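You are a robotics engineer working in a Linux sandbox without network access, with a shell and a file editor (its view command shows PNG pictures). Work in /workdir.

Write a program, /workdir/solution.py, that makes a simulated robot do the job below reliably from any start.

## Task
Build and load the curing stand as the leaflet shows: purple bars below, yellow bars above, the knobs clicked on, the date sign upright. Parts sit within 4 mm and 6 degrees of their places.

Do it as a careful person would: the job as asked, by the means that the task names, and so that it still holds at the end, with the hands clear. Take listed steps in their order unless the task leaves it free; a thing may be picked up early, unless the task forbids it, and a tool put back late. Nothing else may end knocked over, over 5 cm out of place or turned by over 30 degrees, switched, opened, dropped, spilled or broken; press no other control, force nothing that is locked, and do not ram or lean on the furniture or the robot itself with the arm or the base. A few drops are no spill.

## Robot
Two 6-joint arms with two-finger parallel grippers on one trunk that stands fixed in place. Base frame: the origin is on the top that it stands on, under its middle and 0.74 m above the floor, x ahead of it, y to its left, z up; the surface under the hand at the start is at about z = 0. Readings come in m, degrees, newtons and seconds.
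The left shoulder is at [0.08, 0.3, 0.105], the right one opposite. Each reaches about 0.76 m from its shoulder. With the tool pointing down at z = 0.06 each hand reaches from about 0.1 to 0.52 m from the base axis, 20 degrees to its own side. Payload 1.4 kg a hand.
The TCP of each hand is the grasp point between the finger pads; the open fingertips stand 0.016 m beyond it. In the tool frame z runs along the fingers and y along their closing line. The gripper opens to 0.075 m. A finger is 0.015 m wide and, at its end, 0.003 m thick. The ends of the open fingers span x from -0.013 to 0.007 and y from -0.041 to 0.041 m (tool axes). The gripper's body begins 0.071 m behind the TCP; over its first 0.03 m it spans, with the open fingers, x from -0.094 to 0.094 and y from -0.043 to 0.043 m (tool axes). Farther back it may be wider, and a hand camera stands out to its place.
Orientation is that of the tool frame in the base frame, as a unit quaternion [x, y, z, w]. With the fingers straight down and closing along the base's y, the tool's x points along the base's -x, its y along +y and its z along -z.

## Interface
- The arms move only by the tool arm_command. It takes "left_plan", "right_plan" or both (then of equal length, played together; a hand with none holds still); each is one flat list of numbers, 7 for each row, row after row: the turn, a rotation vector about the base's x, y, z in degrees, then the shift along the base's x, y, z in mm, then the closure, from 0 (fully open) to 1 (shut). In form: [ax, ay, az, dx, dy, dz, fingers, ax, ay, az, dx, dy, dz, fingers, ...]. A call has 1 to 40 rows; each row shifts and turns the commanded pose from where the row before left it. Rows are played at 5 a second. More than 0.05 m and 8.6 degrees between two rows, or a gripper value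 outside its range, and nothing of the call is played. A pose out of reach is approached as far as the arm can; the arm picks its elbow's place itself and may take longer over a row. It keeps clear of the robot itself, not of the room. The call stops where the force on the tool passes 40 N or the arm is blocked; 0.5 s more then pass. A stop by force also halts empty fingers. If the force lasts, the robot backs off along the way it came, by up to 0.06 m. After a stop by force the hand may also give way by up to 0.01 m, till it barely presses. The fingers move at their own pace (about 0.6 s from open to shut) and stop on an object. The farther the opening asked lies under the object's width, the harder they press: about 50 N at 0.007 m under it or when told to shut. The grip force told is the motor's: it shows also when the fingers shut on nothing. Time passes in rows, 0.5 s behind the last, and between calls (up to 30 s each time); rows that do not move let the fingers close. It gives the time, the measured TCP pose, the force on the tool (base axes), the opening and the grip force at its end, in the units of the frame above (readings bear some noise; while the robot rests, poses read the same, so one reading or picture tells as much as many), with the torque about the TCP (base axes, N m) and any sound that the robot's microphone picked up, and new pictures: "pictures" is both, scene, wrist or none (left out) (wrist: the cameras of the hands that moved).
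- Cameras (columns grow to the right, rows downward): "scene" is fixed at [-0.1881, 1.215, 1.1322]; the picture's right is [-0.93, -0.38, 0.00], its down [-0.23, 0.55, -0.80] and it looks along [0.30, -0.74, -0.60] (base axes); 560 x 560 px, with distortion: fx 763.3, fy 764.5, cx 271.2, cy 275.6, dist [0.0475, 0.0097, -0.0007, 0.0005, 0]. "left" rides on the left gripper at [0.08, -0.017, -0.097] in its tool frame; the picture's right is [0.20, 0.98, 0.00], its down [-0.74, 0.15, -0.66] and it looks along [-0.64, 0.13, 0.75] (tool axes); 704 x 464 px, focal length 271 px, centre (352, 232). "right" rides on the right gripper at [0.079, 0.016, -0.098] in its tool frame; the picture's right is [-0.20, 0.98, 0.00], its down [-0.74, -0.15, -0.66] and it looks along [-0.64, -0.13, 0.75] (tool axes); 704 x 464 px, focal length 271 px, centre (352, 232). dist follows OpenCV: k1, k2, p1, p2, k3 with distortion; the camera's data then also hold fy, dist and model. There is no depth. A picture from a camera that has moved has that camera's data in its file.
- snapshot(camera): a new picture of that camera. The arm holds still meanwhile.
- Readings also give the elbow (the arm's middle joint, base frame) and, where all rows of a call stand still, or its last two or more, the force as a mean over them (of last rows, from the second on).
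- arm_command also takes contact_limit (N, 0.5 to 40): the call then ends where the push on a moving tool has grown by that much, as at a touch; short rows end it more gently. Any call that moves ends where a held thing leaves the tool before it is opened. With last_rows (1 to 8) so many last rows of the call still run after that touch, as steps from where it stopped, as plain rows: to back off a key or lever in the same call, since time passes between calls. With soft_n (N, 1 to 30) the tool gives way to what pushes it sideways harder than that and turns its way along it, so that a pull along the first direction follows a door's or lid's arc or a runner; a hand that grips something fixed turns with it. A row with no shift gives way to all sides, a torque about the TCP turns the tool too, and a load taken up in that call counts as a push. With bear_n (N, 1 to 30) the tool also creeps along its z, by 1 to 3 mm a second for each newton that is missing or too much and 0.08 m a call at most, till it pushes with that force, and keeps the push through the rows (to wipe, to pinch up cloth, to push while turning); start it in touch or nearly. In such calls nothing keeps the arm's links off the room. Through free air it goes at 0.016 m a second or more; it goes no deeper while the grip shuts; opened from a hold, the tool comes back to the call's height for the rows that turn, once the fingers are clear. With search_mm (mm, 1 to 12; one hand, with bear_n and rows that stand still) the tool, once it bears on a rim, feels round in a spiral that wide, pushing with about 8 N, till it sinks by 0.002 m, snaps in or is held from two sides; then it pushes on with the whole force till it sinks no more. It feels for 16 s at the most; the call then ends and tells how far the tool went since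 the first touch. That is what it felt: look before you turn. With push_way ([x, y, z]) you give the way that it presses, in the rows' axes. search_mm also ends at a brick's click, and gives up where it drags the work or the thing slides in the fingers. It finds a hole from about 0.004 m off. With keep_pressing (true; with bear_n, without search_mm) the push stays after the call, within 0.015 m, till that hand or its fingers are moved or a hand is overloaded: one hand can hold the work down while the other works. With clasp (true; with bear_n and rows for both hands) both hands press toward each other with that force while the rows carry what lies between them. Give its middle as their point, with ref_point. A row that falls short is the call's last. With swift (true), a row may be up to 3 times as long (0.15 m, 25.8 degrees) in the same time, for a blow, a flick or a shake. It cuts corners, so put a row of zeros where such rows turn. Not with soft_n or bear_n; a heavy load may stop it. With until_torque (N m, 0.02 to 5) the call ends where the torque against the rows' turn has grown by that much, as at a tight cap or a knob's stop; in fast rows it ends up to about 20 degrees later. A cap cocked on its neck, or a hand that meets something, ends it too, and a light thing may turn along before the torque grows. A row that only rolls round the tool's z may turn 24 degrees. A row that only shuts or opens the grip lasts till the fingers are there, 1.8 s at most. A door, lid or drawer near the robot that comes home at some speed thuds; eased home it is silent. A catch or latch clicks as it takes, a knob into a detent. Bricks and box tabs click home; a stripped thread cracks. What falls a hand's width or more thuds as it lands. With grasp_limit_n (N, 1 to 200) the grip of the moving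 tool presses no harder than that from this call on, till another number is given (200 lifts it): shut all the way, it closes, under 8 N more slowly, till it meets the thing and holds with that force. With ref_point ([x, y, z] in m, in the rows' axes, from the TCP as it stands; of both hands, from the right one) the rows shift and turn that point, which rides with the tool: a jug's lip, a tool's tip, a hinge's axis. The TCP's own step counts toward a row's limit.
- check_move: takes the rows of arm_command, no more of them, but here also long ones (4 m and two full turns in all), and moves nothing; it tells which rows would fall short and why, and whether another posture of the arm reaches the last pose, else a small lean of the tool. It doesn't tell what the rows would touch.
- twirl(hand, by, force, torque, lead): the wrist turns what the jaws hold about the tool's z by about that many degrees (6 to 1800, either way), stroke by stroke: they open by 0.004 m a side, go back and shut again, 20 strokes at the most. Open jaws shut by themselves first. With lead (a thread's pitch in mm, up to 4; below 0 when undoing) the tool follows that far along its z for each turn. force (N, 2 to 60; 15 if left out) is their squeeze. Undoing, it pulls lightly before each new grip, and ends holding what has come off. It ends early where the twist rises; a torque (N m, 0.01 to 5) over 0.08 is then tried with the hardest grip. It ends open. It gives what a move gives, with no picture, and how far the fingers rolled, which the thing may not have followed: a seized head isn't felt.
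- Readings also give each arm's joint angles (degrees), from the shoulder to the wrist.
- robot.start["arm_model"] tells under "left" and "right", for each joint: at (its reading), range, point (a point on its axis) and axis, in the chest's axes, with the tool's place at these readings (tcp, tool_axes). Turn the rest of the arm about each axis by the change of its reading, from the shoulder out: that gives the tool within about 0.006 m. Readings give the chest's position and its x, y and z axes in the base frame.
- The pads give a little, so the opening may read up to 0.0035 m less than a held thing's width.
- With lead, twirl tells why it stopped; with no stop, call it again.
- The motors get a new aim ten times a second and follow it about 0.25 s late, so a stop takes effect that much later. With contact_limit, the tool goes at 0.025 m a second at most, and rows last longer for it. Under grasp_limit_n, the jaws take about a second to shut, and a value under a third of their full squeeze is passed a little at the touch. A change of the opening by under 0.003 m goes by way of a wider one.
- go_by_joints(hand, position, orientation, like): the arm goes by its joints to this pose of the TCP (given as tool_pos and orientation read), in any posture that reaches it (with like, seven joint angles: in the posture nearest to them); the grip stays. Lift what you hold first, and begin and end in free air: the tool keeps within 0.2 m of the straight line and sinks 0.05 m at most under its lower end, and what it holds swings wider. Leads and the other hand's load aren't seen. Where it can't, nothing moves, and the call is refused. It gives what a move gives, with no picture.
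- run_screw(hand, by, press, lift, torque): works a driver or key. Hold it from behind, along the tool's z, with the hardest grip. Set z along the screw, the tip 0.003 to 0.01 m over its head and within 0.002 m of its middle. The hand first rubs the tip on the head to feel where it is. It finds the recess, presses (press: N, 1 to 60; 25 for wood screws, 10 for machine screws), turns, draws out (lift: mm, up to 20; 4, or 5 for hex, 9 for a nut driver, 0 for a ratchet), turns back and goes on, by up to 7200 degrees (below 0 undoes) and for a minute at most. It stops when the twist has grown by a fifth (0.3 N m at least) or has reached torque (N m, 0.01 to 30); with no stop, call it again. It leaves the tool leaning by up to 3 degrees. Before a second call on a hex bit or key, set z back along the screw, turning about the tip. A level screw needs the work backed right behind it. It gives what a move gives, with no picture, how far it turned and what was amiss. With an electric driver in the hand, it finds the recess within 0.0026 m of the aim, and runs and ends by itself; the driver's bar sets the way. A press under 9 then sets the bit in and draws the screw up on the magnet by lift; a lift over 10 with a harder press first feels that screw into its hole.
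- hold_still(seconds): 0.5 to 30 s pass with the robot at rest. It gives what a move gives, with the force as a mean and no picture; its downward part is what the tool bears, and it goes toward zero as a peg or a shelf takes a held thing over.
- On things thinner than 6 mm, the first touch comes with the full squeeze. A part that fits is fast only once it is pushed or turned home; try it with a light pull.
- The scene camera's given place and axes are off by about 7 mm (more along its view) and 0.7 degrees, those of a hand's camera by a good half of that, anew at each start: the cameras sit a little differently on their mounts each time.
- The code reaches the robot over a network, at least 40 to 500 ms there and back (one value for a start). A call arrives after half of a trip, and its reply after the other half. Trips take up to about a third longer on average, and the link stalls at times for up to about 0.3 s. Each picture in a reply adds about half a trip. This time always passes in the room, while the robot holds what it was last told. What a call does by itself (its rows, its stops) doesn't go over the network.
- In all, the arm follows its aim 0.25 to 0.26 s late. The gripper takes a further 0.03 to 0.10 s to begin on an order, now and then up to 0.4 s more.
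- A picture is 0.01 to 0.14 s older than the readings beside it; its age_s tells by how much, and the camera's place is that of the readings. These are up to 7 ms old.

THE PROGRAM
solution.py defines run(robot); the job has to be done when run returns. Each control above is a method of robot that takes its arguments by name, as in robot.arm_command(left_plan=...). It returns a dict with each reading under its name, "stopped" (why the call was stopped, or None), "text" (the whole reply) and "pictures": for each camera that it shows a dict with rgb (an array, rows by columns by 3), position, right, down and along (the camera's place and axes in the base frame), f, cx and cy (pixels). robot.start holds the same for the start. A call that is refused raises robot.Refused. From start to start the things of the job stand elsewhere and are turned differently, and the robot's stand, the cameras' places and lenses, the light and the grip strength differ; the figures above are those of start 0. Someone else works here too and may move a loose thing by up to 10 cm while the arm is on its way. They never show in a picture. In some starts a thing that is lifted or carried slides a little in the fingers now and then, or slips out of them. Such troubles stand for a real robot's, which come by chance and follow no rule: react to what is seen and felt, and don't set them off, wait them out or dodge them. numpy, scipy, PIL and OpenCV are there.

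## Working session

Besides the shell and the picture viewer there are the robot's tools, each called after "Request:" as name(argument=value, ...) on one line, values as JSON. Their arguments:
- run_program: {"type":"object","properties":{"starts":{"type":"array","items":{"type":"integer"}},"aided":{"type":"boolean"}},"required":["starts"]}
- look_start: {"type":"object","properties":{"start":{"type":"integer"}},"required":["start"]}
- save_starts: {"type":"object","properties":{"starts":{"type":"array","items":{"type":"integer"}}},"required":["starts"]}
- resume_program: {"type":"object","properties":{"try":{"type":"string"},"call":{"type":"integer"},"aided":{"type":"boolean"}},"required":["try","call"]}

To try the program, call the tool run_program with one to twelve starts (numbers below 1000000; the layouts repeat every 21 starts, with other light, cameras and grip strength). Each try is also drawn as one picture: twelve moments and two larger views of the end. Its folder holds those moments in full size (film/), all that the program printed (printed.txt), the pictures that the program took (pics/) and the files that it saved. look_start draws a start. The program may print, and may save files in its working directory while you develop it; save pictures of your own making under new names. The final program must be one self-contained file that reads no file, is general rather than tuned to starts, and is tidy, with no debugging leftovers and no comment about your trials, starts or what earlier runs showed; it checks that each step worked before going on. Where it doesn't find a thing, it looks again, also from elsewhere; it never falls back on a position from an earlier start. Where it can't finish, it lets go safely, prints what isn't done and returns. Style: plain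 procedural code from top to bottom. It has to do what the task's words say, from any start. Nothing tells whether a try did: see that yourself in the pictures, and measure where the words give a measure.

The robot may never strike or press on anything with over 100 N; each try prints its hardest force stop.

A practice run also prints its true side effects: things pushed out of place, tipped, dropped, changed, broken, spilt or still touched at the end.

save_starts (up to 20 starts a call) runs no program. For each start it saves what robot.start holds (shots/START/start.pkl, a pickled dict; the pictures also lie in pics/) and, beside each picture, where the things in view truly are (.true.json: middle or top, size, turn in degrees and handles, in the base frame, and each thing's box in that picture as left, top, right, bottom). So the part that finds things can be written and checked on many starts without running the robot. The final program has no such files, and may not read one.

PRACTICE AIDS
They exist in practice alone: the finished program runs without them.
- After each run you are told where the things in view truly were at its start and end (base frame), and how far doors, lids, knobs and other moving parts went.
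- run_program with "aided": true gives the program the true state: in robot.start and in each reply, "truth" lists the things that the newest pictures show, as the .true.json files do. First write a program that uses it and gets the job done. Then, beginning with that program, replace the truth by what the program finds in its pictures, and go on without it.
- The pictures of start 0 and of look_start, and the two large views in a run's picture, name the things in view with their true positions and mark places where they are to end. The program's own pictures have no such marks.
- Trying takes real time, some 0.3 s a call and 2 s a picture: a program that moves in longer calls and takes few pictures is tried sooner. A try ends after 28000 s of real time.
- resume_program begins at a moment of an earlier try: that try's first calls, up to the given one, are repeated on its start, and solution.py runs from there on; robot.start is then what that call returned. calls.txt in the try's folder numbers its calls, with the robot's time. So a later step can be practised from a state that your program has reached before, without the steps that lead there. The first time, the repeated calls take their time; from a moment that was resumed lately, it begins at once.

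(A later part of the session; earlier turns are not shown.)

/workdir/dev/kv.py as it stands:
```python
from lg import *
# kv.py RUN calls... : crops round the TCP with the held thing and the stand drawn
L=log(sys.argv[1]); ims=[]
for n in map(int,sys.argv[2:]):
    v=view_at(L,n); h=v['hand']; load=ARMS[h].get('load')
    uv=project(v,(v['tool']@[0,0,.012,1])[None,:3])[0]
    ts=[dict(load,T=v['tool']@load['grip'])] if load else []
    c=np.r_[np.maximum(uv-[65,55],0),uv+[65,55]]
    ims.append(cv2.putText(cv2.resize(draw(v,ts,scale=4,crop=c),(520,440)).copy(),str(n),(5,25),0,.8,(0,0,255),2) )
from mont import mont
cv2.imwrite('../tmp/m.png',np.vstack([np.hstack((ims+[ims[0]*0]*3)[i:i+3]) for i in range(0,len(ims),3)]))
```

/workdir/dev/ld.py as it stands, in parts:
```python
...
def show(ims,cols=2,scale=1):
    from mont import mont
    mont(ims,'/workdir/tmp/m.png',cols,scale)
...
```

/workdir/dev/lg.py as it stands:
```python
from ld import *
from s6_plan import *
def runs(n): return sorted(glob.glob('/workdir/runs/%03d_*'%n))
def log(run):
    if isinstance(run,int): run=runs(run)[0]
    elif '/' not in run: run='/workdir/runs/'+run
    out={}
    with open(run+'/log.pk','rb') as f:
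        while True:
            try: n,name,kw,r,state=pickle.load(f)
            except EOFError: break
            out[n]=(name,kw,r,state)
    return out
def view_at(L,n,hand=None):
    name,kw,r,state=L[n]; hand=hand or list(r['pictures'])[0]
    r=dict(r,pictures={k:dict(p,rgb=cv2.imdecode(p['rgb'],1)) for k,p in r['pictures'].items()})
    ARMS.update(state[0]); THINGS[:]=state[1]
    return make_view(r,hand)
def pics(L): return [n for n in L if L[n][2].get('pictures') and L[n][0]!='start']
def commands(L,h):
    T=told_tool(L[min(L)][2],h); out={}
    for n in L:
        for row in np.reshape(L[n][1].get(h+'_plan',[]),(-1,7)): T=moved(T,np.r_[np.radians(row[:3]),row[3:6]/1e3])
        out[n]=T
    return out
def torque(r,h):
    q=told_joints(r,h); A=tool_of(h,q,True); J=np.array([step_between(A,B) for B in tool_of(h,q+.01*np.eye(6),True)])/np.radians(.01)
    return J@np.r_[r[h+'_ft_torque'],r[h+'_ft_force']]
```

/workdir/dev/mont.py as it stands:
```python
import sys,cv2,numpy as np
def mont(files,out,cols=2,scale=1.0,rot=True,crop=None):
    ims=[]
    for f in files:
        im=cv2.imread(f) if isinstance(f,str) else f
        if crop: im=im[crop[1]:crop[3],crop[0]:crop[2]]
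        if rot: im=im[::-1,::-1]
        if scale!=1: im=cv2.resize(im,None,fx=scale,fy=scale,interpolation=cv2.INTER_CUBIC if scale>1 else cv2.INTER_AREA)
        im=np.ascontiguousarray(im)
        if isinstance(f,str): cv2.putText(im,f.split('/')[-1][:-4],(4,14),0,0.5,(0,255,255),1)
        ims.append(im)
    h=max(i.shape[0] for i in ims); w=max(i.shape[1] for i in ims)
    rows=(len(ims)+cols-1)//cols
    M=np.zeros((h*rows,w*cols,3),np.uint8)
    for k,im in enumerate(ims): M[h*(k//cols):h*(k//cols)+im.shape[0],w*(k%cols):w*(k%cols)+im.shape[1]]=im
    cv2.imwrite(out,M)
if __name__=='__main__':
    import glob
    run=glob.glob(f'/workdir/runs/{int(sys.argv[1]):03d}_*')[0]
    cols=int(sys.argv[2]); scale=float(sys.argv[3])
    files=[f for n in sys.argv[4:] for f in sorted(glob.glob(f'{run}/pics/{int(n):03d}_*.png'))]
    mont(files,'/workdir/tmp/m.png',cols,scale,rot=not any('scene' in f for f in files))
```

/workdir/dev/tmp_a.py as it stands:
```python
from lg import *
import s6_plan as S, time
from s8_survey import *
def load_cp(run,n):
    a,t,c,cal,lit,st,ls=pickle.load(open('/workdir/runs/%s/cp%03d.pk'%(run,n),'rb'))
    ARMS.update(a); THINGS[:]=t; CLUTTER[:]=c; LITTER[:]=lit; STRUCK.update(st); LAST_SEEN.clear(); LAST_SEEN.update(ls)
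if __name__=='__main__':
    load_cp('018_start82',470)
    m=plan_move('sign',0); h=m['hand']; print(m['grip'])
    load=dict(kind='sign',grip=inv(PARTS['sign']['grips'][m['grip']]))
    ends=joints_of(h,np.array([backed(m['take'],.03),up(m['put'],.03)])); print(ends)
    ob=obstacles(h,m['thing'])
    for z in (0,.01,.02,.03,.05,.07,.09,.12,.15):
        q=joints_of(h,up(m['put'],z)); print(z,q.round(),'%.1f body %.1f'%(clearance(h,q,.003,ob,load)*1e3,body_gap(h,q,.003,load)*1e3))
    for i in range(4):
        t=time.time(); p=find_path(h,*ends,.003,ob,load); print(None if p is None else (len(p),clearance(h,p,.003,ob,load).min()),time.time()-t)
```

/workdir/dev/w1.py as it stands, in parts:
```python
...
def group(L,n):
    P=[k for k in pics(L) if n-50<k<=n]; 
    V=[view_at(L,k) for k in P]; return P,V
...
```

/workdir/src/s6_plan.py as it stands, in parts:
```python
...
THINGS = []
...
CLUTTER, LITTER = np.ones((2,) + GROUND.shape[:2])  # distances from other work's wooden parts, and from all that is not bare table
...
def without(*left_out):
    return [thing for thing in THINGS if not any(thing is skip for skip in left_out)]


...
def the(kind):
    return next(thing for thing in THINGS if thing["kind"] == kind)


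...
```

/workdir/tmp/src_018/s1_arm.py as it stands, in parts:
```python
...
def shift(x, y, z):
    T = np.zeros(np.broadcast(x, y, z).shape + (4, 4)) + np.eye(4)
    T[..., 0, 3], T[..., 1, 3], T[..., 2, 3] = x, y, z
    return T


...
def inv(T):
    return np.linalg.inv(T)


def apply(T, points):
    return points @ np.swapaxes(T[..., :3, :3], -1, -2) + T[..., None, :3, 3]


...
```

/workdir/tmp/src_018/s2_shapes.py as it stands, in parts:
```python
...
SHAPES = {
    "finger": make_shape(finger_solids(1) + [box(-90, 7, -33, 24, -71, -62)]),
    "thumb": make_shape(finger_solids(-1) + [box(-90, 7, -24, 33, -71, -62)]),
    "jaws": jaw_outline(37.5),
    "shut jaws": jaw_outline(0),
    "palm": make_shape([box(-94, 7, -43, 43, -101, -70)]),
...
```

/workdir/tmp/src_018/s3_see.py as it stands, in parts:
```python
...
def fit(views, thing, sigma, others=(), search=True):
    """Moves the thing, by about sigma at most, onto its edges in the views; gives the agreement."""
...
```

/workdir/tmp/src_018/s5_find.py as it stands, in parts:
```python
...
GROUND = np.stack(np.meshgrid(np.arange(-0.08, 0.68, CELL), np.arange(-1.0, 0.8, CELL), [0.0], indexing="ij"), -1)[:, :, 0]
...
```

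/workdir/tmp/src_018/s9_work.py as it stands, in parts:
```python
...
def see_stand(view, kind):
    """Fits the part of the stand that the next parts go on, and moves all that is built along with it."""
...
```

View /workdir/tmp/m.png

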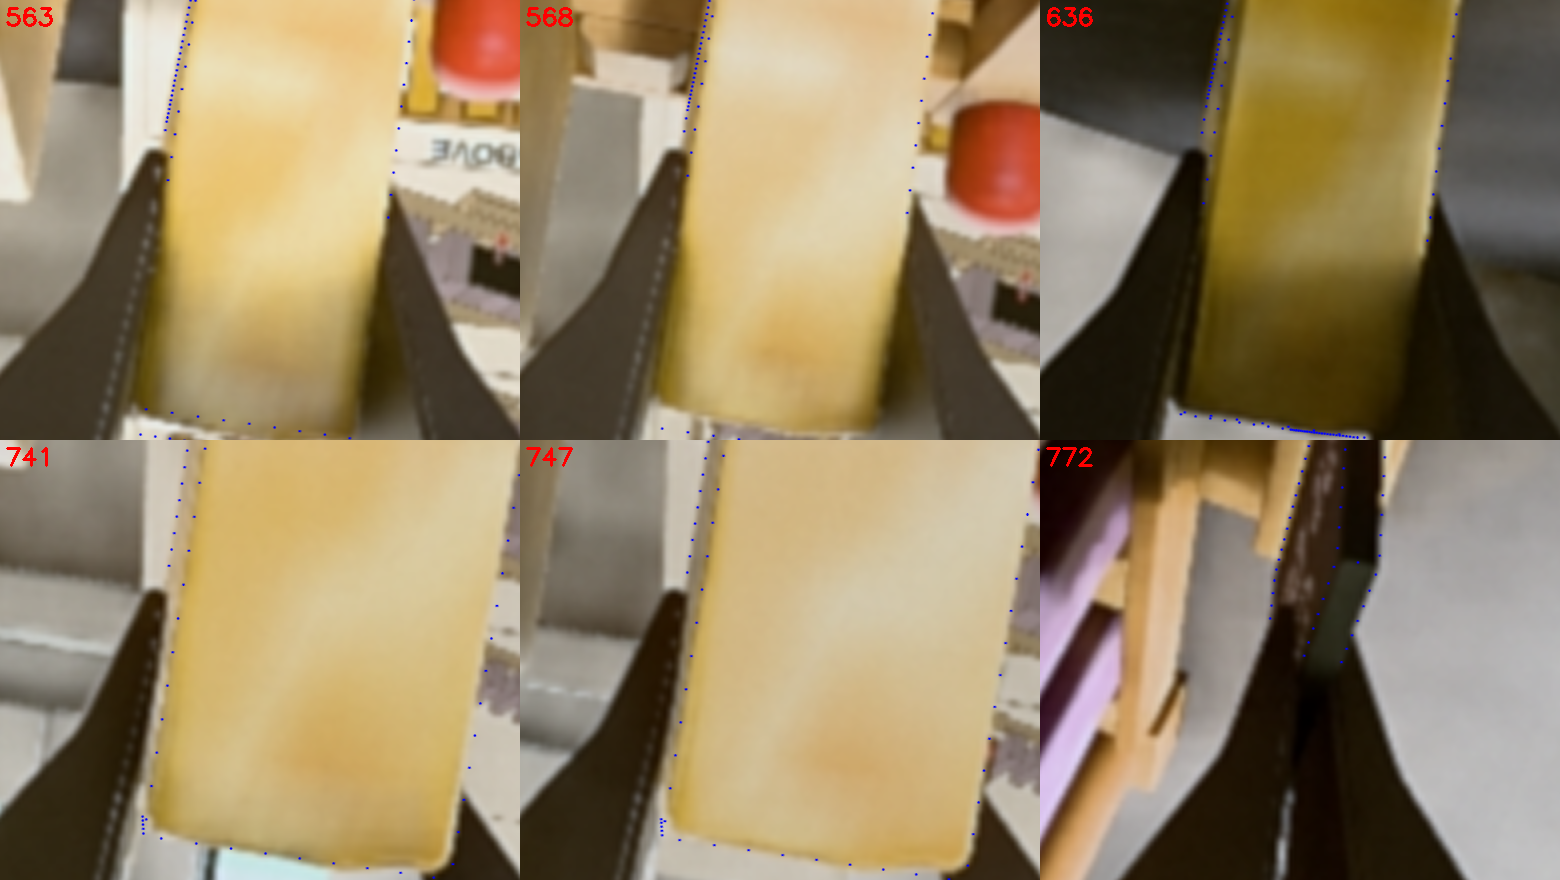

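```bash
cd /workdir/runs; for d in 018_*; do echo $d $(tail -1 $d/printed.txt | tr -s ' ') calls $(tail -1 $d/calls.txt | cut -c1-60) pics $(ls $d/pics/*.png | wc -l); done; grep -h "load \|check " 018_*/printed.txt | awk '{print $2}' | sort | uniq -c; for d in 018_*; do echo $d; grep -A12 "^\[[0-9]*\] sign" $d/printed.txt | grep "load\|ease 3\|ease 0.0 2" | cut -c1-170 | head -5; grep "upright" $d/printed.txt | cut -c1-150| head -2; done
```

```text
018_start64 real 5839 s, cpu 410 s calls 1151 4348.9 s arm_command pics 291
018_start66 real 3843 s, cpu 280 s calls 724 2412.3 s go_by_joints pics 136
018_start70 real 3373 s, cpu 163 s calls 562 1805.1 s go_by_joints pics 96
018_start73 real 3268 s, cpu 159 s calls 534 1724.8 s go_by_joints pics 96
018_start74 real 4316 s, cpu 244 s calls 804 2666.4 s go_by_joints pics 170
018_start76 real 3403 s, cpu 149 s calls 572 1938.5 s go_by_joints pics 99
018_start77 real 3658 s, cpu 224 s calls 666 2281.4 s go_by_joints pics 118
018_start78 real 3262 s, cpu 182 s calls 575 1796.4 s go_by_joints pics 113
018_start79 real 3070 s, cpu 361 s calls 494 1999.1 s go_by_joints pics 160
018_start82 real 3533 s, cpu 204 s calls 646 2011.2 s go_by_joints pics 127
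    164 check
    418 load
018_start64
018_start66
[696]   load 0.87 54 [-1.53  0.15  0.27] [-0.29 -0.54  0.09] doubt [0.39 0.12 1.  ] TRUE sign [107.  39.  68.] yaw 79.0 tilt 11
[701]   load 0.90 54 [-1.41  0.02  0.19] [-0.01 -0.48 -0.01] doubt [0.41 0.12 1.01] TRUE sign [106.  41.  48.] yaw 78.0 tilt 11
[702]   ease 0.0 2.0 [1.41 1.7  7.24] [-0.13 -0.59  0.  ] F [-1.2  0.7  5.8] 
[720]   upright 0.85 44 [ 0.42 -0.51  0.38] [-1.22  2.42  0.04] TRUE sign [108.  52.  43.] yaw 77.0 tilt 0
018_start70
[540]   load 0.83 51 [-1.79  0.27  0.5 ] [-0.18 -0.32  0.05] doubt [0.33 0.11 1.03] TRUE sign [245. -79.  70.] yaw 89.0 tilt 11
[546]   load 0.90 51 [-1.5   0.23  0.07] [-0.47  0.39 -0.08] doubt [0.35 0.11 1.06] TRUE sign [249. -77.  50.] yaw 89.0 tilt 11
[558]   upright 0.73 44 [-0.22  0.56 -0.36] [-0.42 -0.1   0.35] TRUE sign [252. -77.  31.] yaw 89.0 tilt 0
018_start73
[518]   load 0.90 54 [-1.52  0.17  0.59] [-0.1  -0.35 -0.04] doubt [0.39 0.13 1.01] TRUE sign [211. 180.  67.] yaw -96.0 tilt 11
[521]   load 0.94 52 [-2.11  0.51 -0.08] [-0.24 -0.31 -0.06] doubt [0.53 0.13 0.99] TRUE sign [210. 185.  47.] yaw -96.0 tilt 11
[522]   ease 0.0 2.0 [ 0.42 -0.47  0.19] [ 0.08 -0.09  0.1 ] F [-1.3 -0.1  0.2] 
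[529]   upright 0.90 38 [ 0.08  0.04 -0.23] [-0.93  0.53  0.05] TRUE sign [215. 184.  31.] yaw -96.0 tilt 0
018_start74
[769]   load 0.71 54 [-1.16  0.38  0.53] [-0.26 -0.65 -0.03] doubt [0.32 0.1  0.92] TRUE sign [170. 387.  70.] yaw -104.0 tilt 14
[772]   load 0.82 30 [-8.16  1.55  8.72] [ 0.24 -2.34  0.58] doubt [1.51 0.26 1.88] TRUE sign [167. 384.  48.] yaw -105.0 tilt 14
[781]   upright 0.84 55 [ 1.32  1.87 -1.06] [ 0.44 -9.07  0.3 ] TRUE sign [171. 377.  37.] yaw -105.0 tilt 15
[788]   upright 0.84 54 [ 1.39  1.78 -1.69] [ 1.75 -9.51  0.75] TRUE sign [171. 377.  37.] yaw -104.0 tilt 15
018_start76
[547]   load 0.89 50 [-0.59 -0.04 -0.43] [-0.01 -0.47 -0.04] doubt [0.63 0.12 0.97] TRUE sign [380. -31.  71.] yaw -91.0 tilt 13
[553]   load 0.85 50 [-0.83  0.04 -0.42] [-0.05 -0.04  0.05] doubt [0.69 0.12 1.06] TRUE sign [377. -32.  48.] yaw -91.0 tilt 14
[554]   ease 0.0 2.0 [-0.53  0.03  2.9 ] [-0.08 -0.42 -0.11] F [-1.7  0.1 -0.8] 
[561]   upright 0.95 47 [-0.14  0.96  0.69] [ 6.45 -1.1  -0.06] TRUE sign [375. -34.  30.] yaw -90.0 tilt 7
[568]   upright 0.84 56 [-0.02  0.31 -0.05] [-0.66 -0.39 -0.09] TRUE sign [372. -34.  31.] yaw -90.0 tilt 0
018_start77
[634]   load 0.06 49 [-0.08 -0.69  0.13] [-0.07 -1.23 -0.13] doubt [0.6  0.11 1.12] TRUE sign [235.  -2.  67.] yaw 88.0 tilt 11
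[638]   load 0.26 49 [ 0.36 -0.74 -0.19] [0.3  2.19 0.15] doubt [0.67 0.1  1.11] TRUE sign [241.  -2.  47.] yaw 88.0 tilt 11
[649]   upright 0.40 31 [ 0.21 -0.33 -0.01] [3.07 2.12 0.22] TRUE sign [244.  -2.  31.] yaw 88.0 tilt 0
[656]   upright 0.56 42 [-0.21  0.29 -0.26] [-3.66  2.01 -0.12] TRUE sign [244.  -2.  31.] yaw 88.0 tilt 0
018_start78
[557]   load 0.93 54 [-1.02 -0.54  0.14] [ 0.14 -0.05 -0.  ] doubt [0.4  0.11 0.92] TRUE sign [ 215. -219.   68.] yaw -84.0 tilt 11
[563]   load 0.93 54 [-0.92 -0.5   0.16] [ 0.07  0.04 -0.  ] doubt [0.41 0.11 0.91] TRUE sign [ 214. -219.   47.] yaw -83.0 tilt 11
[564]   ease 0.0 2.0 [0.17 1.39 0.94] [-0.03 -0.21  0.07] F [-0.1 -0.4  0.1] 
[571]   upright 0.95 45 [-0.02 -0.16 -0.3 ] [ 0.28 -0.16  0.24] TRUE sign [ 219. -217.   31.] yaw -84.0 tilt 0
018_start79
018_start82
[485]   load 0.88 53 [-0.51 -0.23  0.11] [ 0.33  0.27 -0.03] doubt [0.58 0.12 1.03] TRUE sign [374. 617.  60.] yaw -105.0 tilt 0
[491]   load 0.93 50 [-1.52  0.51  0.13] [-0.36  0.06 -0.18] doubt [0.52 0.12 1.03] TRUE sign [375. 617.  49.] yaw -105.0 tilt 1
[494]   ease 0.0 2.0 [-0.18  0.73  6.47] [ 0.61 -0.37 -0.25] F [1.1 2.6 2.9] 
[629]   load 0.57 61 [3.47 0.81 9.02] [-0.26 -1.61 -0.08] doubt [0.62 0.12 1.04] TRUE sign [231. 286.  65.] yaw 86.0 tilt 23
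[633]   load 0.66 61 [ 6.47  1.77 14.85] [ 0.1  -4.02 -1.32] doubt [1.12 0.17 1.63] TRUE sign [229. 282.  54.] yaw 87.0 tilt 22
[642]   upright 0.52 52 [0.  0.1 0.1] [1.83 1.35 0.15] TRUE sign [230. 274.  43.] yaw 89.0 tilt 0
```

```bash
cd /workdir/runs; grep -A32 "^\[[0-9]*\] sign" 018_start66/printed.txt | cut -c1-170 | head -36; grep -A10 "^\[6[0-9]*\] sign" 018_start77/printed.txt | cut -c1-170; cd ../dev; export OMP_NUM_THREADS=1 OPENBLAS_NUM_THREADS=1; python kv.py 018_start77 634 638 649; cp ../tmp/m.png ../tmp/m0.png;  python kv.py 018_start66 701 703 720
```

```text
[681] sign left grip 5 place 0 14.0 [0.31 0.42 0.01]
[688]   target open 64 0.95 51 [-0.09  0.11 -0.13] [-0.02  0.03  0.13] doubt [0.11 0.46 0.38] TRUE sign [317. 418.  31.] yaw -107.0 tilt 0
[690]   settle 0 [-0.27  0.46  0.41] [ 0.04 -0.19  0.16] droop [0. 0. 0. 0. 0. 0.] q [-28.   4. 116.  52.  96.  49.]
[691]   shut 0.003 [ 0.47 -0.36 -0.41]
[692]   ease 0.0 0.0 [-0.52  0.25 -1.68] [-0.25  0.06 -0.24] F [ 0.1 -0.4 -0.6] 
[696]   load 0.87 54 [-1.53  0.15  0.27] [-0.29 -0.54  0.09] doubt [0.39 0.12 1.  ] TRUE sign [107.  39.  68.] yaw 79.0 tilt 11
[696]   stand base 0.94 242 [-1.52 -1.44 -0.33] [-0.02 -0.04 -0.25] doubt [0.07 0.17 0.26]
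[696]   miss [ -0.28   1.75 -32.43] [ 1.09 -0.26 -0.42]
[700]   settle 2 [ 0.16 -0.09 -0.26] [-0.17 -0.04  0.11] droop [-0.08 -0.1  -0.04  0.06  0.06  0.02] q [ 88.  -5. 120.  50.  95. -10.]
[701]   load 0.90 54 [-1.41  0.02  0.19] [-0.01 -0.48 -0.01] doubt [0.41 0.12 1.01] TRUE sign [106.  41.  48.] yaw 78.0 tilt 11
[701]   stand base 0.89 256 [ 0.3   0.02 -0.16] [-0.01 -0.03  0.07] doubt [0.08 0.08 0.18]
[701]   miss [  0.79  -0.5  -12.53] [-0.28 -0.34  0.2 ]
[702]   ease 0.0 2.0 [1.41 1.7  7.24] [-0.13 -0.59  0.  ] F [-1.2  0.7  5.8] 
[703]   load 0.92 51 [-1.9   0.34 -0.1 ] [-0.22 -0.73 -0.01] doubt [0.68 0.13 1.02] TRUE sign [108.  42.  42.] yaw 78.0 tilt 12
[706]   load 0.92 54 [-1.62  0.19  0.29] [-0.32 -0.64  0.01] doubt [0.38 0.12 1.02] TRUE sign [105.  45.  62.] yaw 78.0 tilt 12
[706]   stand base 0.94 259 [-0.65 -0.11  0.19] [-0.   -0.03  0.04] doubt [0.08 0.11 0.21]
[706]   miss [  1.6   -4.49 -27.27] [-0.3   0.76  0.08]
[708]   settle 0 [-0.52 -0.08 -0.28] [-0.3  -0.02  0.13] droop [-0.08 -0.1  -0.04  0.06  0.06  0.02] q [ 88.  -5. 120.  51.  95. -10.]
[709]   load 0.94 29 [-5.22  1.71 11.43] [ 0.55  2.74 -0.48] doubt [0.94 0.41 2.47] TRUE sign [106.  41.  47.] yaw 78.0 tilt 11
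[709]   stand base 0.93 260 [0.65 0.1  0.16] [-0.01 -0.01  0.04] doubt [0.08 0.08 0.17]
[709]   miss [-2.17  5.6  -2.08] [-3.69 -0.35 -0.81]
[711]   settle 1 [ 0.39 -0.53 -0.1 ] [-0.02  0.04 -0.13] droop [ 0.11 -0.1  -0.08  0.15  0.13  0.12] q [ 89. -11. 124.  49.  95. -10.]
[713]   ease 0.0 3.0 [ 0.11  3.28 -0.83] [ 0.23 -0.3   0.18] F [ 0.7  1.  -1. ] 
[714]   ease 3 1.0 [-0.5   4.66 -1.7 ] [0.8  0.3  0.01] F [-0.1 -0.5  2.1] 
[717]   ease 0.0 0.0 [0.49 2.09 0.21] [ 0.14 -0.2   0.24] F [ 0.5  0.8 -0.7] 
[719]   ease 0.0 0.0 [0.4  0.91 0.79] [-0.1  -0.09  0.27] F [-0.1  0.  -1.2] 
[720]   upright 0.85 44 [ 0.42 -0.51  0.38] [-1.22  2.42  0.04] TRUE sign [108.  52.  43.] yaw 77.0 tilt 0
[721]   stand base 0.87 259 [ 0.45  0.08 -0.48] [0.03 0.01 0.11] doubt [0.07 0.13 0.2 ]
[721]   check 0.90 42 [0.01 1.2  1.36] [-1.67 -0.13 -3.78] doubt [0.36 1.16 1.09] TRUE sign [108.  52.  43.] yaw 77.0 tilt 0
The stand is built and loaded.
                                                                                                                                                                          
[619] sign left grip 4 place 0 15.0 [0.3  0.34 0.01]
[624]   target open 64 0.84 51 [-1.23 -0.05 -0.11] [-0.04  0.05  1.41] doubt [0.33 0.59 0.39] TRUE sign [291. 344.  31.] yaw -67.0 tilt 0
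[627]   settle 1 [-0.28  0.7   0.41] [-0.04  0.09 -0.07] droop [-0.13  0.07 -0.31  0.21 -0.02 -0.08] q [-19.  -1. 123.  65.  90.  93.]
[628]   shut 0.0029 [-0.13 -0.25 -0.28]
[629]   ease 0.0 0.0 [-0.21 -0.33 -1.88] [ 0.06 -0.08 -0.18] F [ 0.4  1.  -1.3] 
[634]   load 0.06 49 [-0.08 -0.69  0.13] [-0.07 -1.23 -0.13] doubt [0.6  0.11 1.12] TRUE sign [235.  -2.  67.] yaw 88.0 tilt 11
[634]   stand base 0.93 259 [ 1.45 -1.16 -0.64] [-0.03 -0.02  0.2 ] doubt [0.09 0.13 0.24]
[634]   miss [  4.45   0.06 -31.53] [ 0.36 -0.31  0.26]
[637]   settle 1 [0.47 0.41 0.22] [-0.28 -0.26  0.1 ] droop [-0.09 -0.13  0.01  0.14  0.15 -0.11] q [ 64.  24.  89.  68. 100. -30.]
[638]   load 0.26 49 [ 0.36 -0.74 -0.19] [0.3  2.19 0.15] doubt [0.67 0.1  1.11] TRUE sign [241.  -2.  47.] yaw 88.0 tilt 11
[638]   stand base 0.89 264 [-1.34 -1.18 -0.02] [-0.01 -0.03 -0.15] doubt [0.08 0.09 0.19]
```

```bash
cd /workdir/tmp; python -c "
import cv2,numpy as np
cv2.imwrite('m.png',np.vstack([cv2.imread('m0.png'),cv2.imread('m.png')]))"
```

```text
(no output)
```

View /workdir/tmp/m.png

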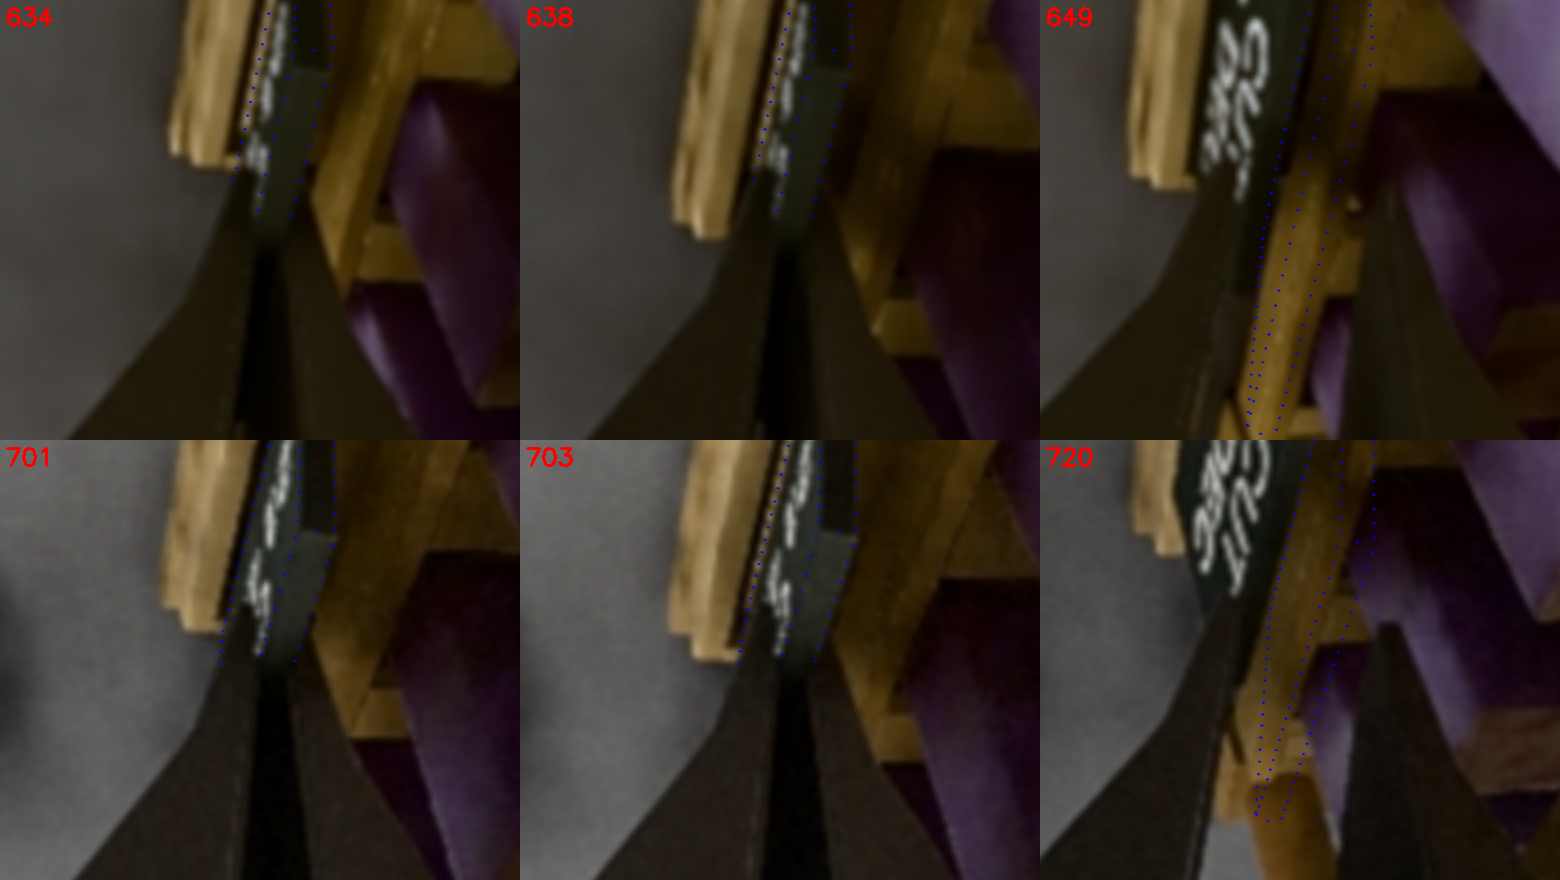

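```bash
cd /workdir/dev; export OMP_NUM_THREADS=1 OPENBLAS_NUM_THREADS=1; cat > t_sg.py <<'E'
from lg import *
import s9_work as W
from s9_work import *
W.dbg=lambda *a:None; W.truth=lambda t:''
for run in runs(13)+runs(14)+runs(15)+runs(16)+runs(18):
    try: L=log(run)
    except Exception: continue
    k=0
    for n in pics(L):
        h=list(L[n][2]['pictures'])[0]; ld=L[n][3][0][h].get('load')
        if not ld or ld['kind']!='sign' or 'place' in ld or 'taken' not in ld: continue
        k+=1
        if k>2: break
        view=view_at(L,n); thing=[t for t in THINGS if t['kind']=='sign'][0]
        tr={t['name']:t for t in L[n][2].get('truth') or []}
        if 'date sign' not in tr or 'curing stand base' not in tr: continue
        for t in THINGS:
            if 'place' in t: t['on']='base'
        try: see_stand(view,'base')
        except RuntimeError: continue
        B=the('base')['T']; b=tr['curing stand base']; TB=shift(*b['centre'][:2],0); TB[:3,:3]=B[:3,:3]; TB=TB@shift(0,.0145,0)
        true=(inv(TB)@np.r_[tr['date sign']['centre'],1])[:3]
        back = inv(view["tool"]); others = [dict(other, T=back @ other["T"]) for other in without(thing)]
        ih=dict(view, tool=np.eye(4), C=back @ view["C"]); out=[]
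        nom=(inv(B)@view['tool']@thing['taken']@[0,0,.0225,1])[:3]
        for sg in (np.r_[np.radians([0.4, 2.5, 0.4]), 0.0012, 0.0005, 0.0012],np.r_[np.radians([0.4, 1, 0.4]), 0.0005, 0.0005, 0.0005]):
            x=dict(thing,T=thing['taken']); fit([ih],x,sg,others); out.append((inv(B)@view['tool']@x['T']@[0,0,.0225,1])[:3])
        s=np.sign((inv(B)@view['tool'])[0,0])*np.array([1,0,0])+[0,1,1]
        print(run[-11:],n,h,'true',true*1e3,'nominal',(nom-true)*1e3*s,'fit',(out[0]-true)*1e3*s,'narrow',(out[1]-true)*1e3*s,'%.2f'%x['match'],flush=True)
E
python t_sg.py
```

```text
013_start44 56 left true [ -0.44 -78.54  66.03] nominal [-1.07 -0.08  0.19] fit [-1.39  0.05  0.12] narrow [-1.17  0.03  0.19] 0.94
013_start44 62 left true [ -1.4  -78.48  48.05] nominal [-0.42  0.03 -0.83] fit [-0.57  0.13 -1.14] narrow [-0.44  0.05 -0.9 ] 0.90
013_start53 56 left true [169.97 -32.62  54.36] nominal [-0.6  -0.19 -1.4 ] fit [-0.96  0.53 -1.07] narrow [-0.91  0.39 -1.11] 0.96
013_start53 60 left true [167.25 -35.19  28.26] nominal [-0.97  0.1  -1.77] fit [-1.27  0.7  -1.59] narrow [-1.18  0.45 -1.61] 0.95
013_start55 57 left true [  3.64 -81.44  68.03] nominal [-0.18  0.48 -1.49] fit [-1.33  0.25 -1.27] narrow [-0.46  0.33 -1.3 ] 0.74
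013_start55 60 left true [  1.5  -77.46  48.04] nominal [-0.3   0.89 -1.22] fit [-2.07  0.61 -1.01] narrow [-0.89  0.68 -0.91] 0.69
015_start44 501 left true [  7.55 -79.91  70.08] nominal [-0.95 -0.31 -1.28] fit [-1.29 -0.23 -1.37] narrow [-1.04 -0.26 -1.31] 0.93
015_start44 507 left true [ -2.2  -78.37  48.14] nominal [-1.06  0.23 -0.65] fit [-1.2   0.18 -0.76] narrow [-1.14  0.16 -0.68] 0.96
015_start45 607 left true [  1.59 -76.26  66.04] nominal [-0.43 -0.09 -0.31] fit [-0.74  0.33 -1.22] narrow [-0.46  0.11 -0.48] 0.92
015_start45 612 left true [ -0.84 -79.75  48.07] nominal [-0.86  0.36  0.19] fit [-1.22  0.8  -0.54] narrow [-0.9   0.6   0.08] 0.89
015_start60 612 left true [  0.44 -77.47  71.05] nominal [-0.43  0.53 -1.83] fit [-2.23  0.16  0.38] narrow [-0.86  0.55 -1.32] 0.82
015_start60 618 left true [ -2.14 -79.68  44.97] nominal [ 0.53 -0.03 -0.88] fit [-1.11 -0.43  1.27] narrow [-0.21 -0.08  0.13] 0.92
016_start47 572 left true [  4.23 -80.78  70.32] nominal [ 1.79 -0.24 -0.09] fit [-0.01  0.06  0.18] narrow [ 0.92 -0.05  0.23] 0.90
016_start47 578 left true [ -0.38 -77.46  48.31] nominal [ 2.49 -0.69  0.26] fit [ 0.59 -0.37  0.66] narrow [ 2.52 -1.05  0.15] 0.79
016_start48 750 left true [  2.84 -82.35  75.14] nominal [ 0.21  0.02 -1.12] fit [-0.79  0.22 -1.22] narrow [-0.11  0.12 -1.05] 0.84
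016_start48 756 left true [ -3.55 -77.94  47.14] nominal [ 0.51 -0.24 -0.22] fit [ 0.7  -0.44 -0.06] narrow [ 0.55 -0.37 -0.25] 0.80
016_start50 586 left true [ -2.62 -78.15  69.34] nominal [-1.58  0.52 -0.48] fit [-2.    0.87 -0.92] narrow [-1.65  0.75 -0.55] 0.92
016_start50 589 left true [ -1.49 -78.25  47.36] nominal [-0.61  0.26  0.26] fit [-0.28  0.28  0.05] narrow [-0.28  0.25  0.14] 0.87
016_start51 766 left true [  1.77 -81.28  73.24] nominal [ 2.98 -0.09  0.78] fit [1.49 0.19 0.95] narrow [2.17 0.05 1.06] 0.89
016_start51 772 left true [  0.24 -80.41  48.16] nominal [ 2.64  0.18 -0.06] fit [0.9  0.51 0.22] narrow [2.18 0.41 0.27] 0.74
016_start53 576 left true [101.68 158.72  44.75] nominal [ 1.2  -0.85  0.09] fit [-0.02 -0.56 -0.35] narrow [ 0.75 -0.81  0.12] 0.90
016_start53 582 left true [101.27 156.37  26.78] nominal [ 0.44 -0.57  0.78] fit [-0.62 -0.24  0.47] narrow [ 0.22 -0.55  0.73] 0.72
016_start54 516 right true [  1.19 -76.38  67.13] nominal [-1.31 -0.28 -1.08] fit [-0.96 -0.47 -1.85] narrow [-0.99 -0.52 -1.28] 0.92
016_start54 521 right true [ -0.81 -78.39  48.14] nominal [-1.45  0.54 -1.17] fit [-1.31  0.32 -1.82] narrow [-1.11  0.28 -1.39] 0.80
018_start66 696 left true [  0.58 -77.21  68.23] nominal [ 0.68 -0.07 -0.64] fit [-0.63 -0.05 -0.58] narrow [ 0.16 -0.1  -0.56] 0.82
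018_start66 701 left true [ -1.26 -78.61  48.27] nominal [ 0.26 -0.06 -0.6 ] fit [-0.98 -0.07 -0.54] narrow [-0.23 -0.09 -0.52] 0.87
018_start70 540 left true [  2.29 -80.14  70.31] nominal [ 1.9  -0.38 -1.42] fit [ 0.17 -0.16 -1.56] narrow [ 1.12 -0.31 -1.25] 0.82
018_start70 546 left true [  0.13 -76.24  50.34] nominal [ 1.84 -0.59 -1.  ] fit [ 0.19 -0.59 -0.79] narrow [ 0.81 -0.61 -0.76] 0.87
018_start73 518 left true [  3.74 -76.23  67.18] nominal [ 0.44 -0.41  0.37] fit [-0.96 -0.17 -0.17] narrow [-0.32 -0.4   0.4 ] 0.90
018_start73 521 left true [ -1.13 -77.71  47.22] nominal [ 0.38 -0.25  0.09] fit [-1.61  0.15  0.21] narrow [-0.96  0.04  0.43] 0.95
018_start74 769 left true [ -1.5  -77.14  69.73] nominal [-0.4   0.79 -0.66] fit [-1.42  0.53 -0.82] narrow [-0.67  0.56 -0.6 ] 0.66
018_start74 772 left true [  1.98 -79.22  47.72] nominal [-0.33  0.48 -0.47] fit [-1.15  0.2  -0.5 ] narrow [-0.68  0.21 -0.39] 0.60
018_start76 547 left true [  2.64 -81.58  70.9 ] nominal [-1.57  0.57 -0.92] fit [-1.73  0.46 -0.31] narrow [-1.67  0.53 -0.65] 0.89
018_start76 553 left true [  1.39 -78.55  47.92] nominal [-0.62  0.33 -0.42] fit [-1.01  0.16  0.23] narrow [-0.9   0.24 -0.11] 0.87
018_start77 634 left true [  2.67 -82.44  67.01] nominal [ 2.47  0.2  -0.41] fit [ 2.87 -0.47 -0.68] narrow [ 2.76 -0.5  -0.59] 0.06
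018_start77 638 left true [  2.47 -76.42  47.05] nominal [ 3.18 -0.8  -0.2 ] fit [ 2.7  -1.43 -0.12] narrow [ 3.38 -1.53 -0.4 ] 0.17
018_start78 557 right true [  1.75 -78.15  67.97] nominal [-0.6   0.35 -1.31] fit [-1.58  0.8  -0.98] narrow [-1.17  0.75 -0.98] 0.93
018_start78 563 right true [  1.96 -79.09  47.02] nominal [-0.64  0.28 -1.32] fit [-1.57  0.71 -1.07] narrow [-1.05  0.68 -1.09] 0.90
018_start82 485 left true [-337.69   65.69   58.86] nominal [-0.78  0.37  0.48] fit [-1.36  0.65  0.51] narrow [-1.11  0.59  0.52] 0.88
018_start82 491 left true [-337.65   66.66   47.86] nominal [-1.28 -0.63 -0.23] fit [-2.9  -0.58 -0.13] narrow [-1.89 -0.83 -0.08] 0.92
```

```bash
cd /workdir/runs; python - <<'E'
import glob,re,numpy as np
res={}
for d in sorted(glob.glob('01[568]_*')):
    kind=None; t=open(d+'/printed.txt').read().split('\n')
    for i,l in enumerate(t):
        m=re.match(r'\[\d+\] (\w+) (left|right) grip (\d+) place (\w+)',l)
        if m: kind=m.group(1) if m.group(4)!='None' else 'table'; g=int(m.group(3))
        m=re.match(r'\[(\d+)\]   ease 3 \S+ \[(.*?)\]',l)
        if m and kind:
            z=float(m.group(2).split()[2]); p=re.match(r'\[(\d+)\]   ease 0.0 \S+ \[(.*?)\]',t[i-1]); z0=float(p.group(2).split()[2]) if p else np.nan
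            res.setdefault(kind,[]).append((z0,z))
            if kind=='sign': print(d,m.group(1),'slant',(11,14,17)[min(g//27,2)],z0,z)
for k,v in res.items():
    v=np.array(v); print(k,len(v),np.percentile(v[:,1],[0,2,10,50,90,98,100]).round(1), np.sort(v[:,1])[-8:])
E
```

```text
015_start44 509 slant 11 1.71 -2.21
015_start45 614 slant 11 1.61 -1.74
015_start60 622 slant 17 1.51 -1.22
016_start47 582 slant 11 -0.34 -1.58
016_start48 760 slant 11 1.3 -1.35
016_start50 592 slant 11 1.38 -1.42
016_start51 776 slant 14 0.29 -1.59
016_start54 525 slant 11 1.67 -0.64
018_start66 714 slant 11 -0.83 -1.7
018_start70 552 slant 11 0.91 -1.77
018_start73 523 slant 11 0.19 -1.1
018_start74 775 slant 14 -0.51 -2.06
018_start76 555 slant 14 2.9 -2.07
018_start77 643 slant 11 0.49 -1.99
018_start78 565 slant 11 0.94 -1.05
018_start82 636 slant 14 0.15 -0.92
purple 101 [-1.4 -0.4 -0.2  0.4  1.2  2.   2.4] [1.38 1.42 1.44 1.6  1.73 1.95 2.05 2.45]
post 100 [-2.4 -1.7 -1.1 -0.3  0.4  5.6  7.2] [0.52 0.54 0.86 1.02 1.05 5.62 6.96 7.25]
deck 25 [-1.4 -1.4 -0.9 -0.3  0.2  2.7  3.5] [-0.04 -0.01  0.05  0.1   0.12  0.32  1.97  3.47]
knob 132 [-11.7 -11.   -1.6  -0.3   2.2   5.   11.4] [ 4.81  4.83  4.88  4.93  5.02  5.04  5.12 11.4 ]
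yellow 87 [-5.7 -0.2  0.   0.6  1.4  2.   2.6] [1.51 1.54 1.55 1.67 1.75 1.76 2.57 2.58]
sign 16 [-2.2 -2.2 -2.1 -1.6 -1.  -0.7 -0.6] [-1.58 -1.42 -1.35 -1.22 -1.1  -1.05 -0.92 -0.64]
table 47 [-1.1 -1.   0.1  0.5  1.1  1.6  2.2] [0.89 1.13 1.14 1.14 1.22 1.4  1.56 2.24]
```

```bash
cd /workdir/dev; export OMP_NUM_THREADS=1 OPENBLAS_NUM_THREADS=1; cat t_j.py; ls ../runs/018_start79/cp* ../runs/018_start64/cp* | xargs -n1 basename | tr '\n' ' '; cat > t_x.py <<'E'
from tmp_a import *
def plan_view(name,extra=()):
    im=np.full((760,1500,3),255,np.uint8)
    f=lambda p:np.c_[(0.75-p[:,1])*1000,(0.72-p[:,0])*1000].astype(np.int32)
    gy=GROUND[CLUTTER<0]; 
    for p in f(gy): cv2.circle(im,tuple(map(int,p)),2,(200,220,240),-1)
    for t in list(THINGS)+list(extra):
        for s in SHAPES[t['kind']]['solids']:
            cv2.polylines(im,[cv2.convexHull(f(apply(t['T'],s)))],True,{'purple':(200,0,150),'yellow':(0,180,220),'knob':(0,0,255)}.get(t['kind'],(90,90,90)),1)
    return cv2.putText(im,name,(10,750),0,1,(0,0,0),2)
if __name__=='__main__':
    ims=[]
    for run,n in (('018_start79',187),('018_start64',546)):
        load_cp(run,n); ims.append(plan_view(run))
        for t in THINGS:
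            if t['kind'] in('purple','yellow') and 'place' not in t: print(t['kind'],t['T'][:3,3]*1e3,t['T'][:3,0],t['T'][:3,2],t.get('tumbled'))
            if t['kind']=='leaflet': print(t['T'][:3,3]*1e3)
    show(ims,1,.7)
E
python t_x.py
```

```text
from scenes import *
import time,sys
MOUNT=shift(0.08,0,-0.097)
for n in (SURV+[6,7,9,10]+list(range(12,20)))[int(sys.argv[1])::2]:
    set_scene(n); t0=time.time(); msg=[]
    for h in SIDE: ARMS[h].setdefault('mount',MOUNT)
    for kind in STEPS:
        sc=[]
        for _ in range(8):
            if not free_places(kind): break
            try: m=plan_move(kind,0)
            except RuntimeError as e:
                loose=[t for t in THINGS if t['kind']==kind and 'place' not in t]; p=free_places(kind)[0]
                if loose: sc.append('X%s'%loose[0]['T'][:2,3]); loose[0].update(T=place_pose(kind,p),place=p)
                else: THINGS.append(dict(kind=kind,T=place_pose(kind,p),place=p))
                continue
            if m['place'] is None: sc.append('relay%s%.0f'%(m['thing']['T'][:2,3],m['rating'])); m['thing']['T']=m['put']@inv(PARTS[kind]['grips'][m['grip']])
            else:
                if m['rating']<11 or kind in('sign','deck'): sc.append('%s%d:%.1f'%(m['hand'][0],m['grip'],m['rating']))
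                m['thing'].update(T=place_pose(kind,m['place']),place=m['place'])
        if sc: msg.append(kind+' '+' '.join(sc))
    print(n,the('base')['T'][:2,3],'%.0fs'%(time.time()-t0),'; '.join(msg),flush=True)
cp046.pk cp083.pk cp1031.pk cp1077.pk cp1119.pk cp115.pk cp140.pk cp171.pk cp199.pk cp222.pk cp245.pk cp267.pk cp298.pk cp304.pk cp350.pk cp377.pk cp405.pk cp432.pk cp462.pk cp491.pk cp518.pk cp546.pk cp556.pk cp601.pk cp609.pk cp657.pk cp668.pk cp715.pk cp725.pk cp775.pk cp785.pk cp831.pk cp861.pk cp906.pk cp945.pk cp987.pk cp046.pk cp071.pk cp099.pk cp111.pk cp159.pk cp187.pk cp233.pk cp276.pk cp320.pk cp363.pk cp407.pk cp450.pk cp494.pk [514.87 285.03   0.  ]
[ 512.95 -756.86    0.  ]
yellow [ 539.34 -230.8    29.86] [ 1.    0.09 -0.  ] [0. 0. 1.] None
yellow [ 258.72 -149.39   29.67] [-0.99  0.17 -0.  ] [-0.  0.  1.] None
yellow [104.41 -24.66  29.74] [-0.87  0.5   0.  ] [0.01 0.   1.  ] None
yellow [ 153.25 -248.86   29.77] [-0.48  0.88 -0.  ] [-0.  0.  1.] None
purple [478.94 455.92  13.68] [ 0.02 -1.   -0.  ] [ 1.    0.02 -0.01] True
[528.89  84.97   0.  ]
[ 523.65 -878.6     0.  ]
yellow [ 107.66 -188.85   30.26] [-0.6  0.8 -0. ] [0.01 0.01 1.  ] None
```

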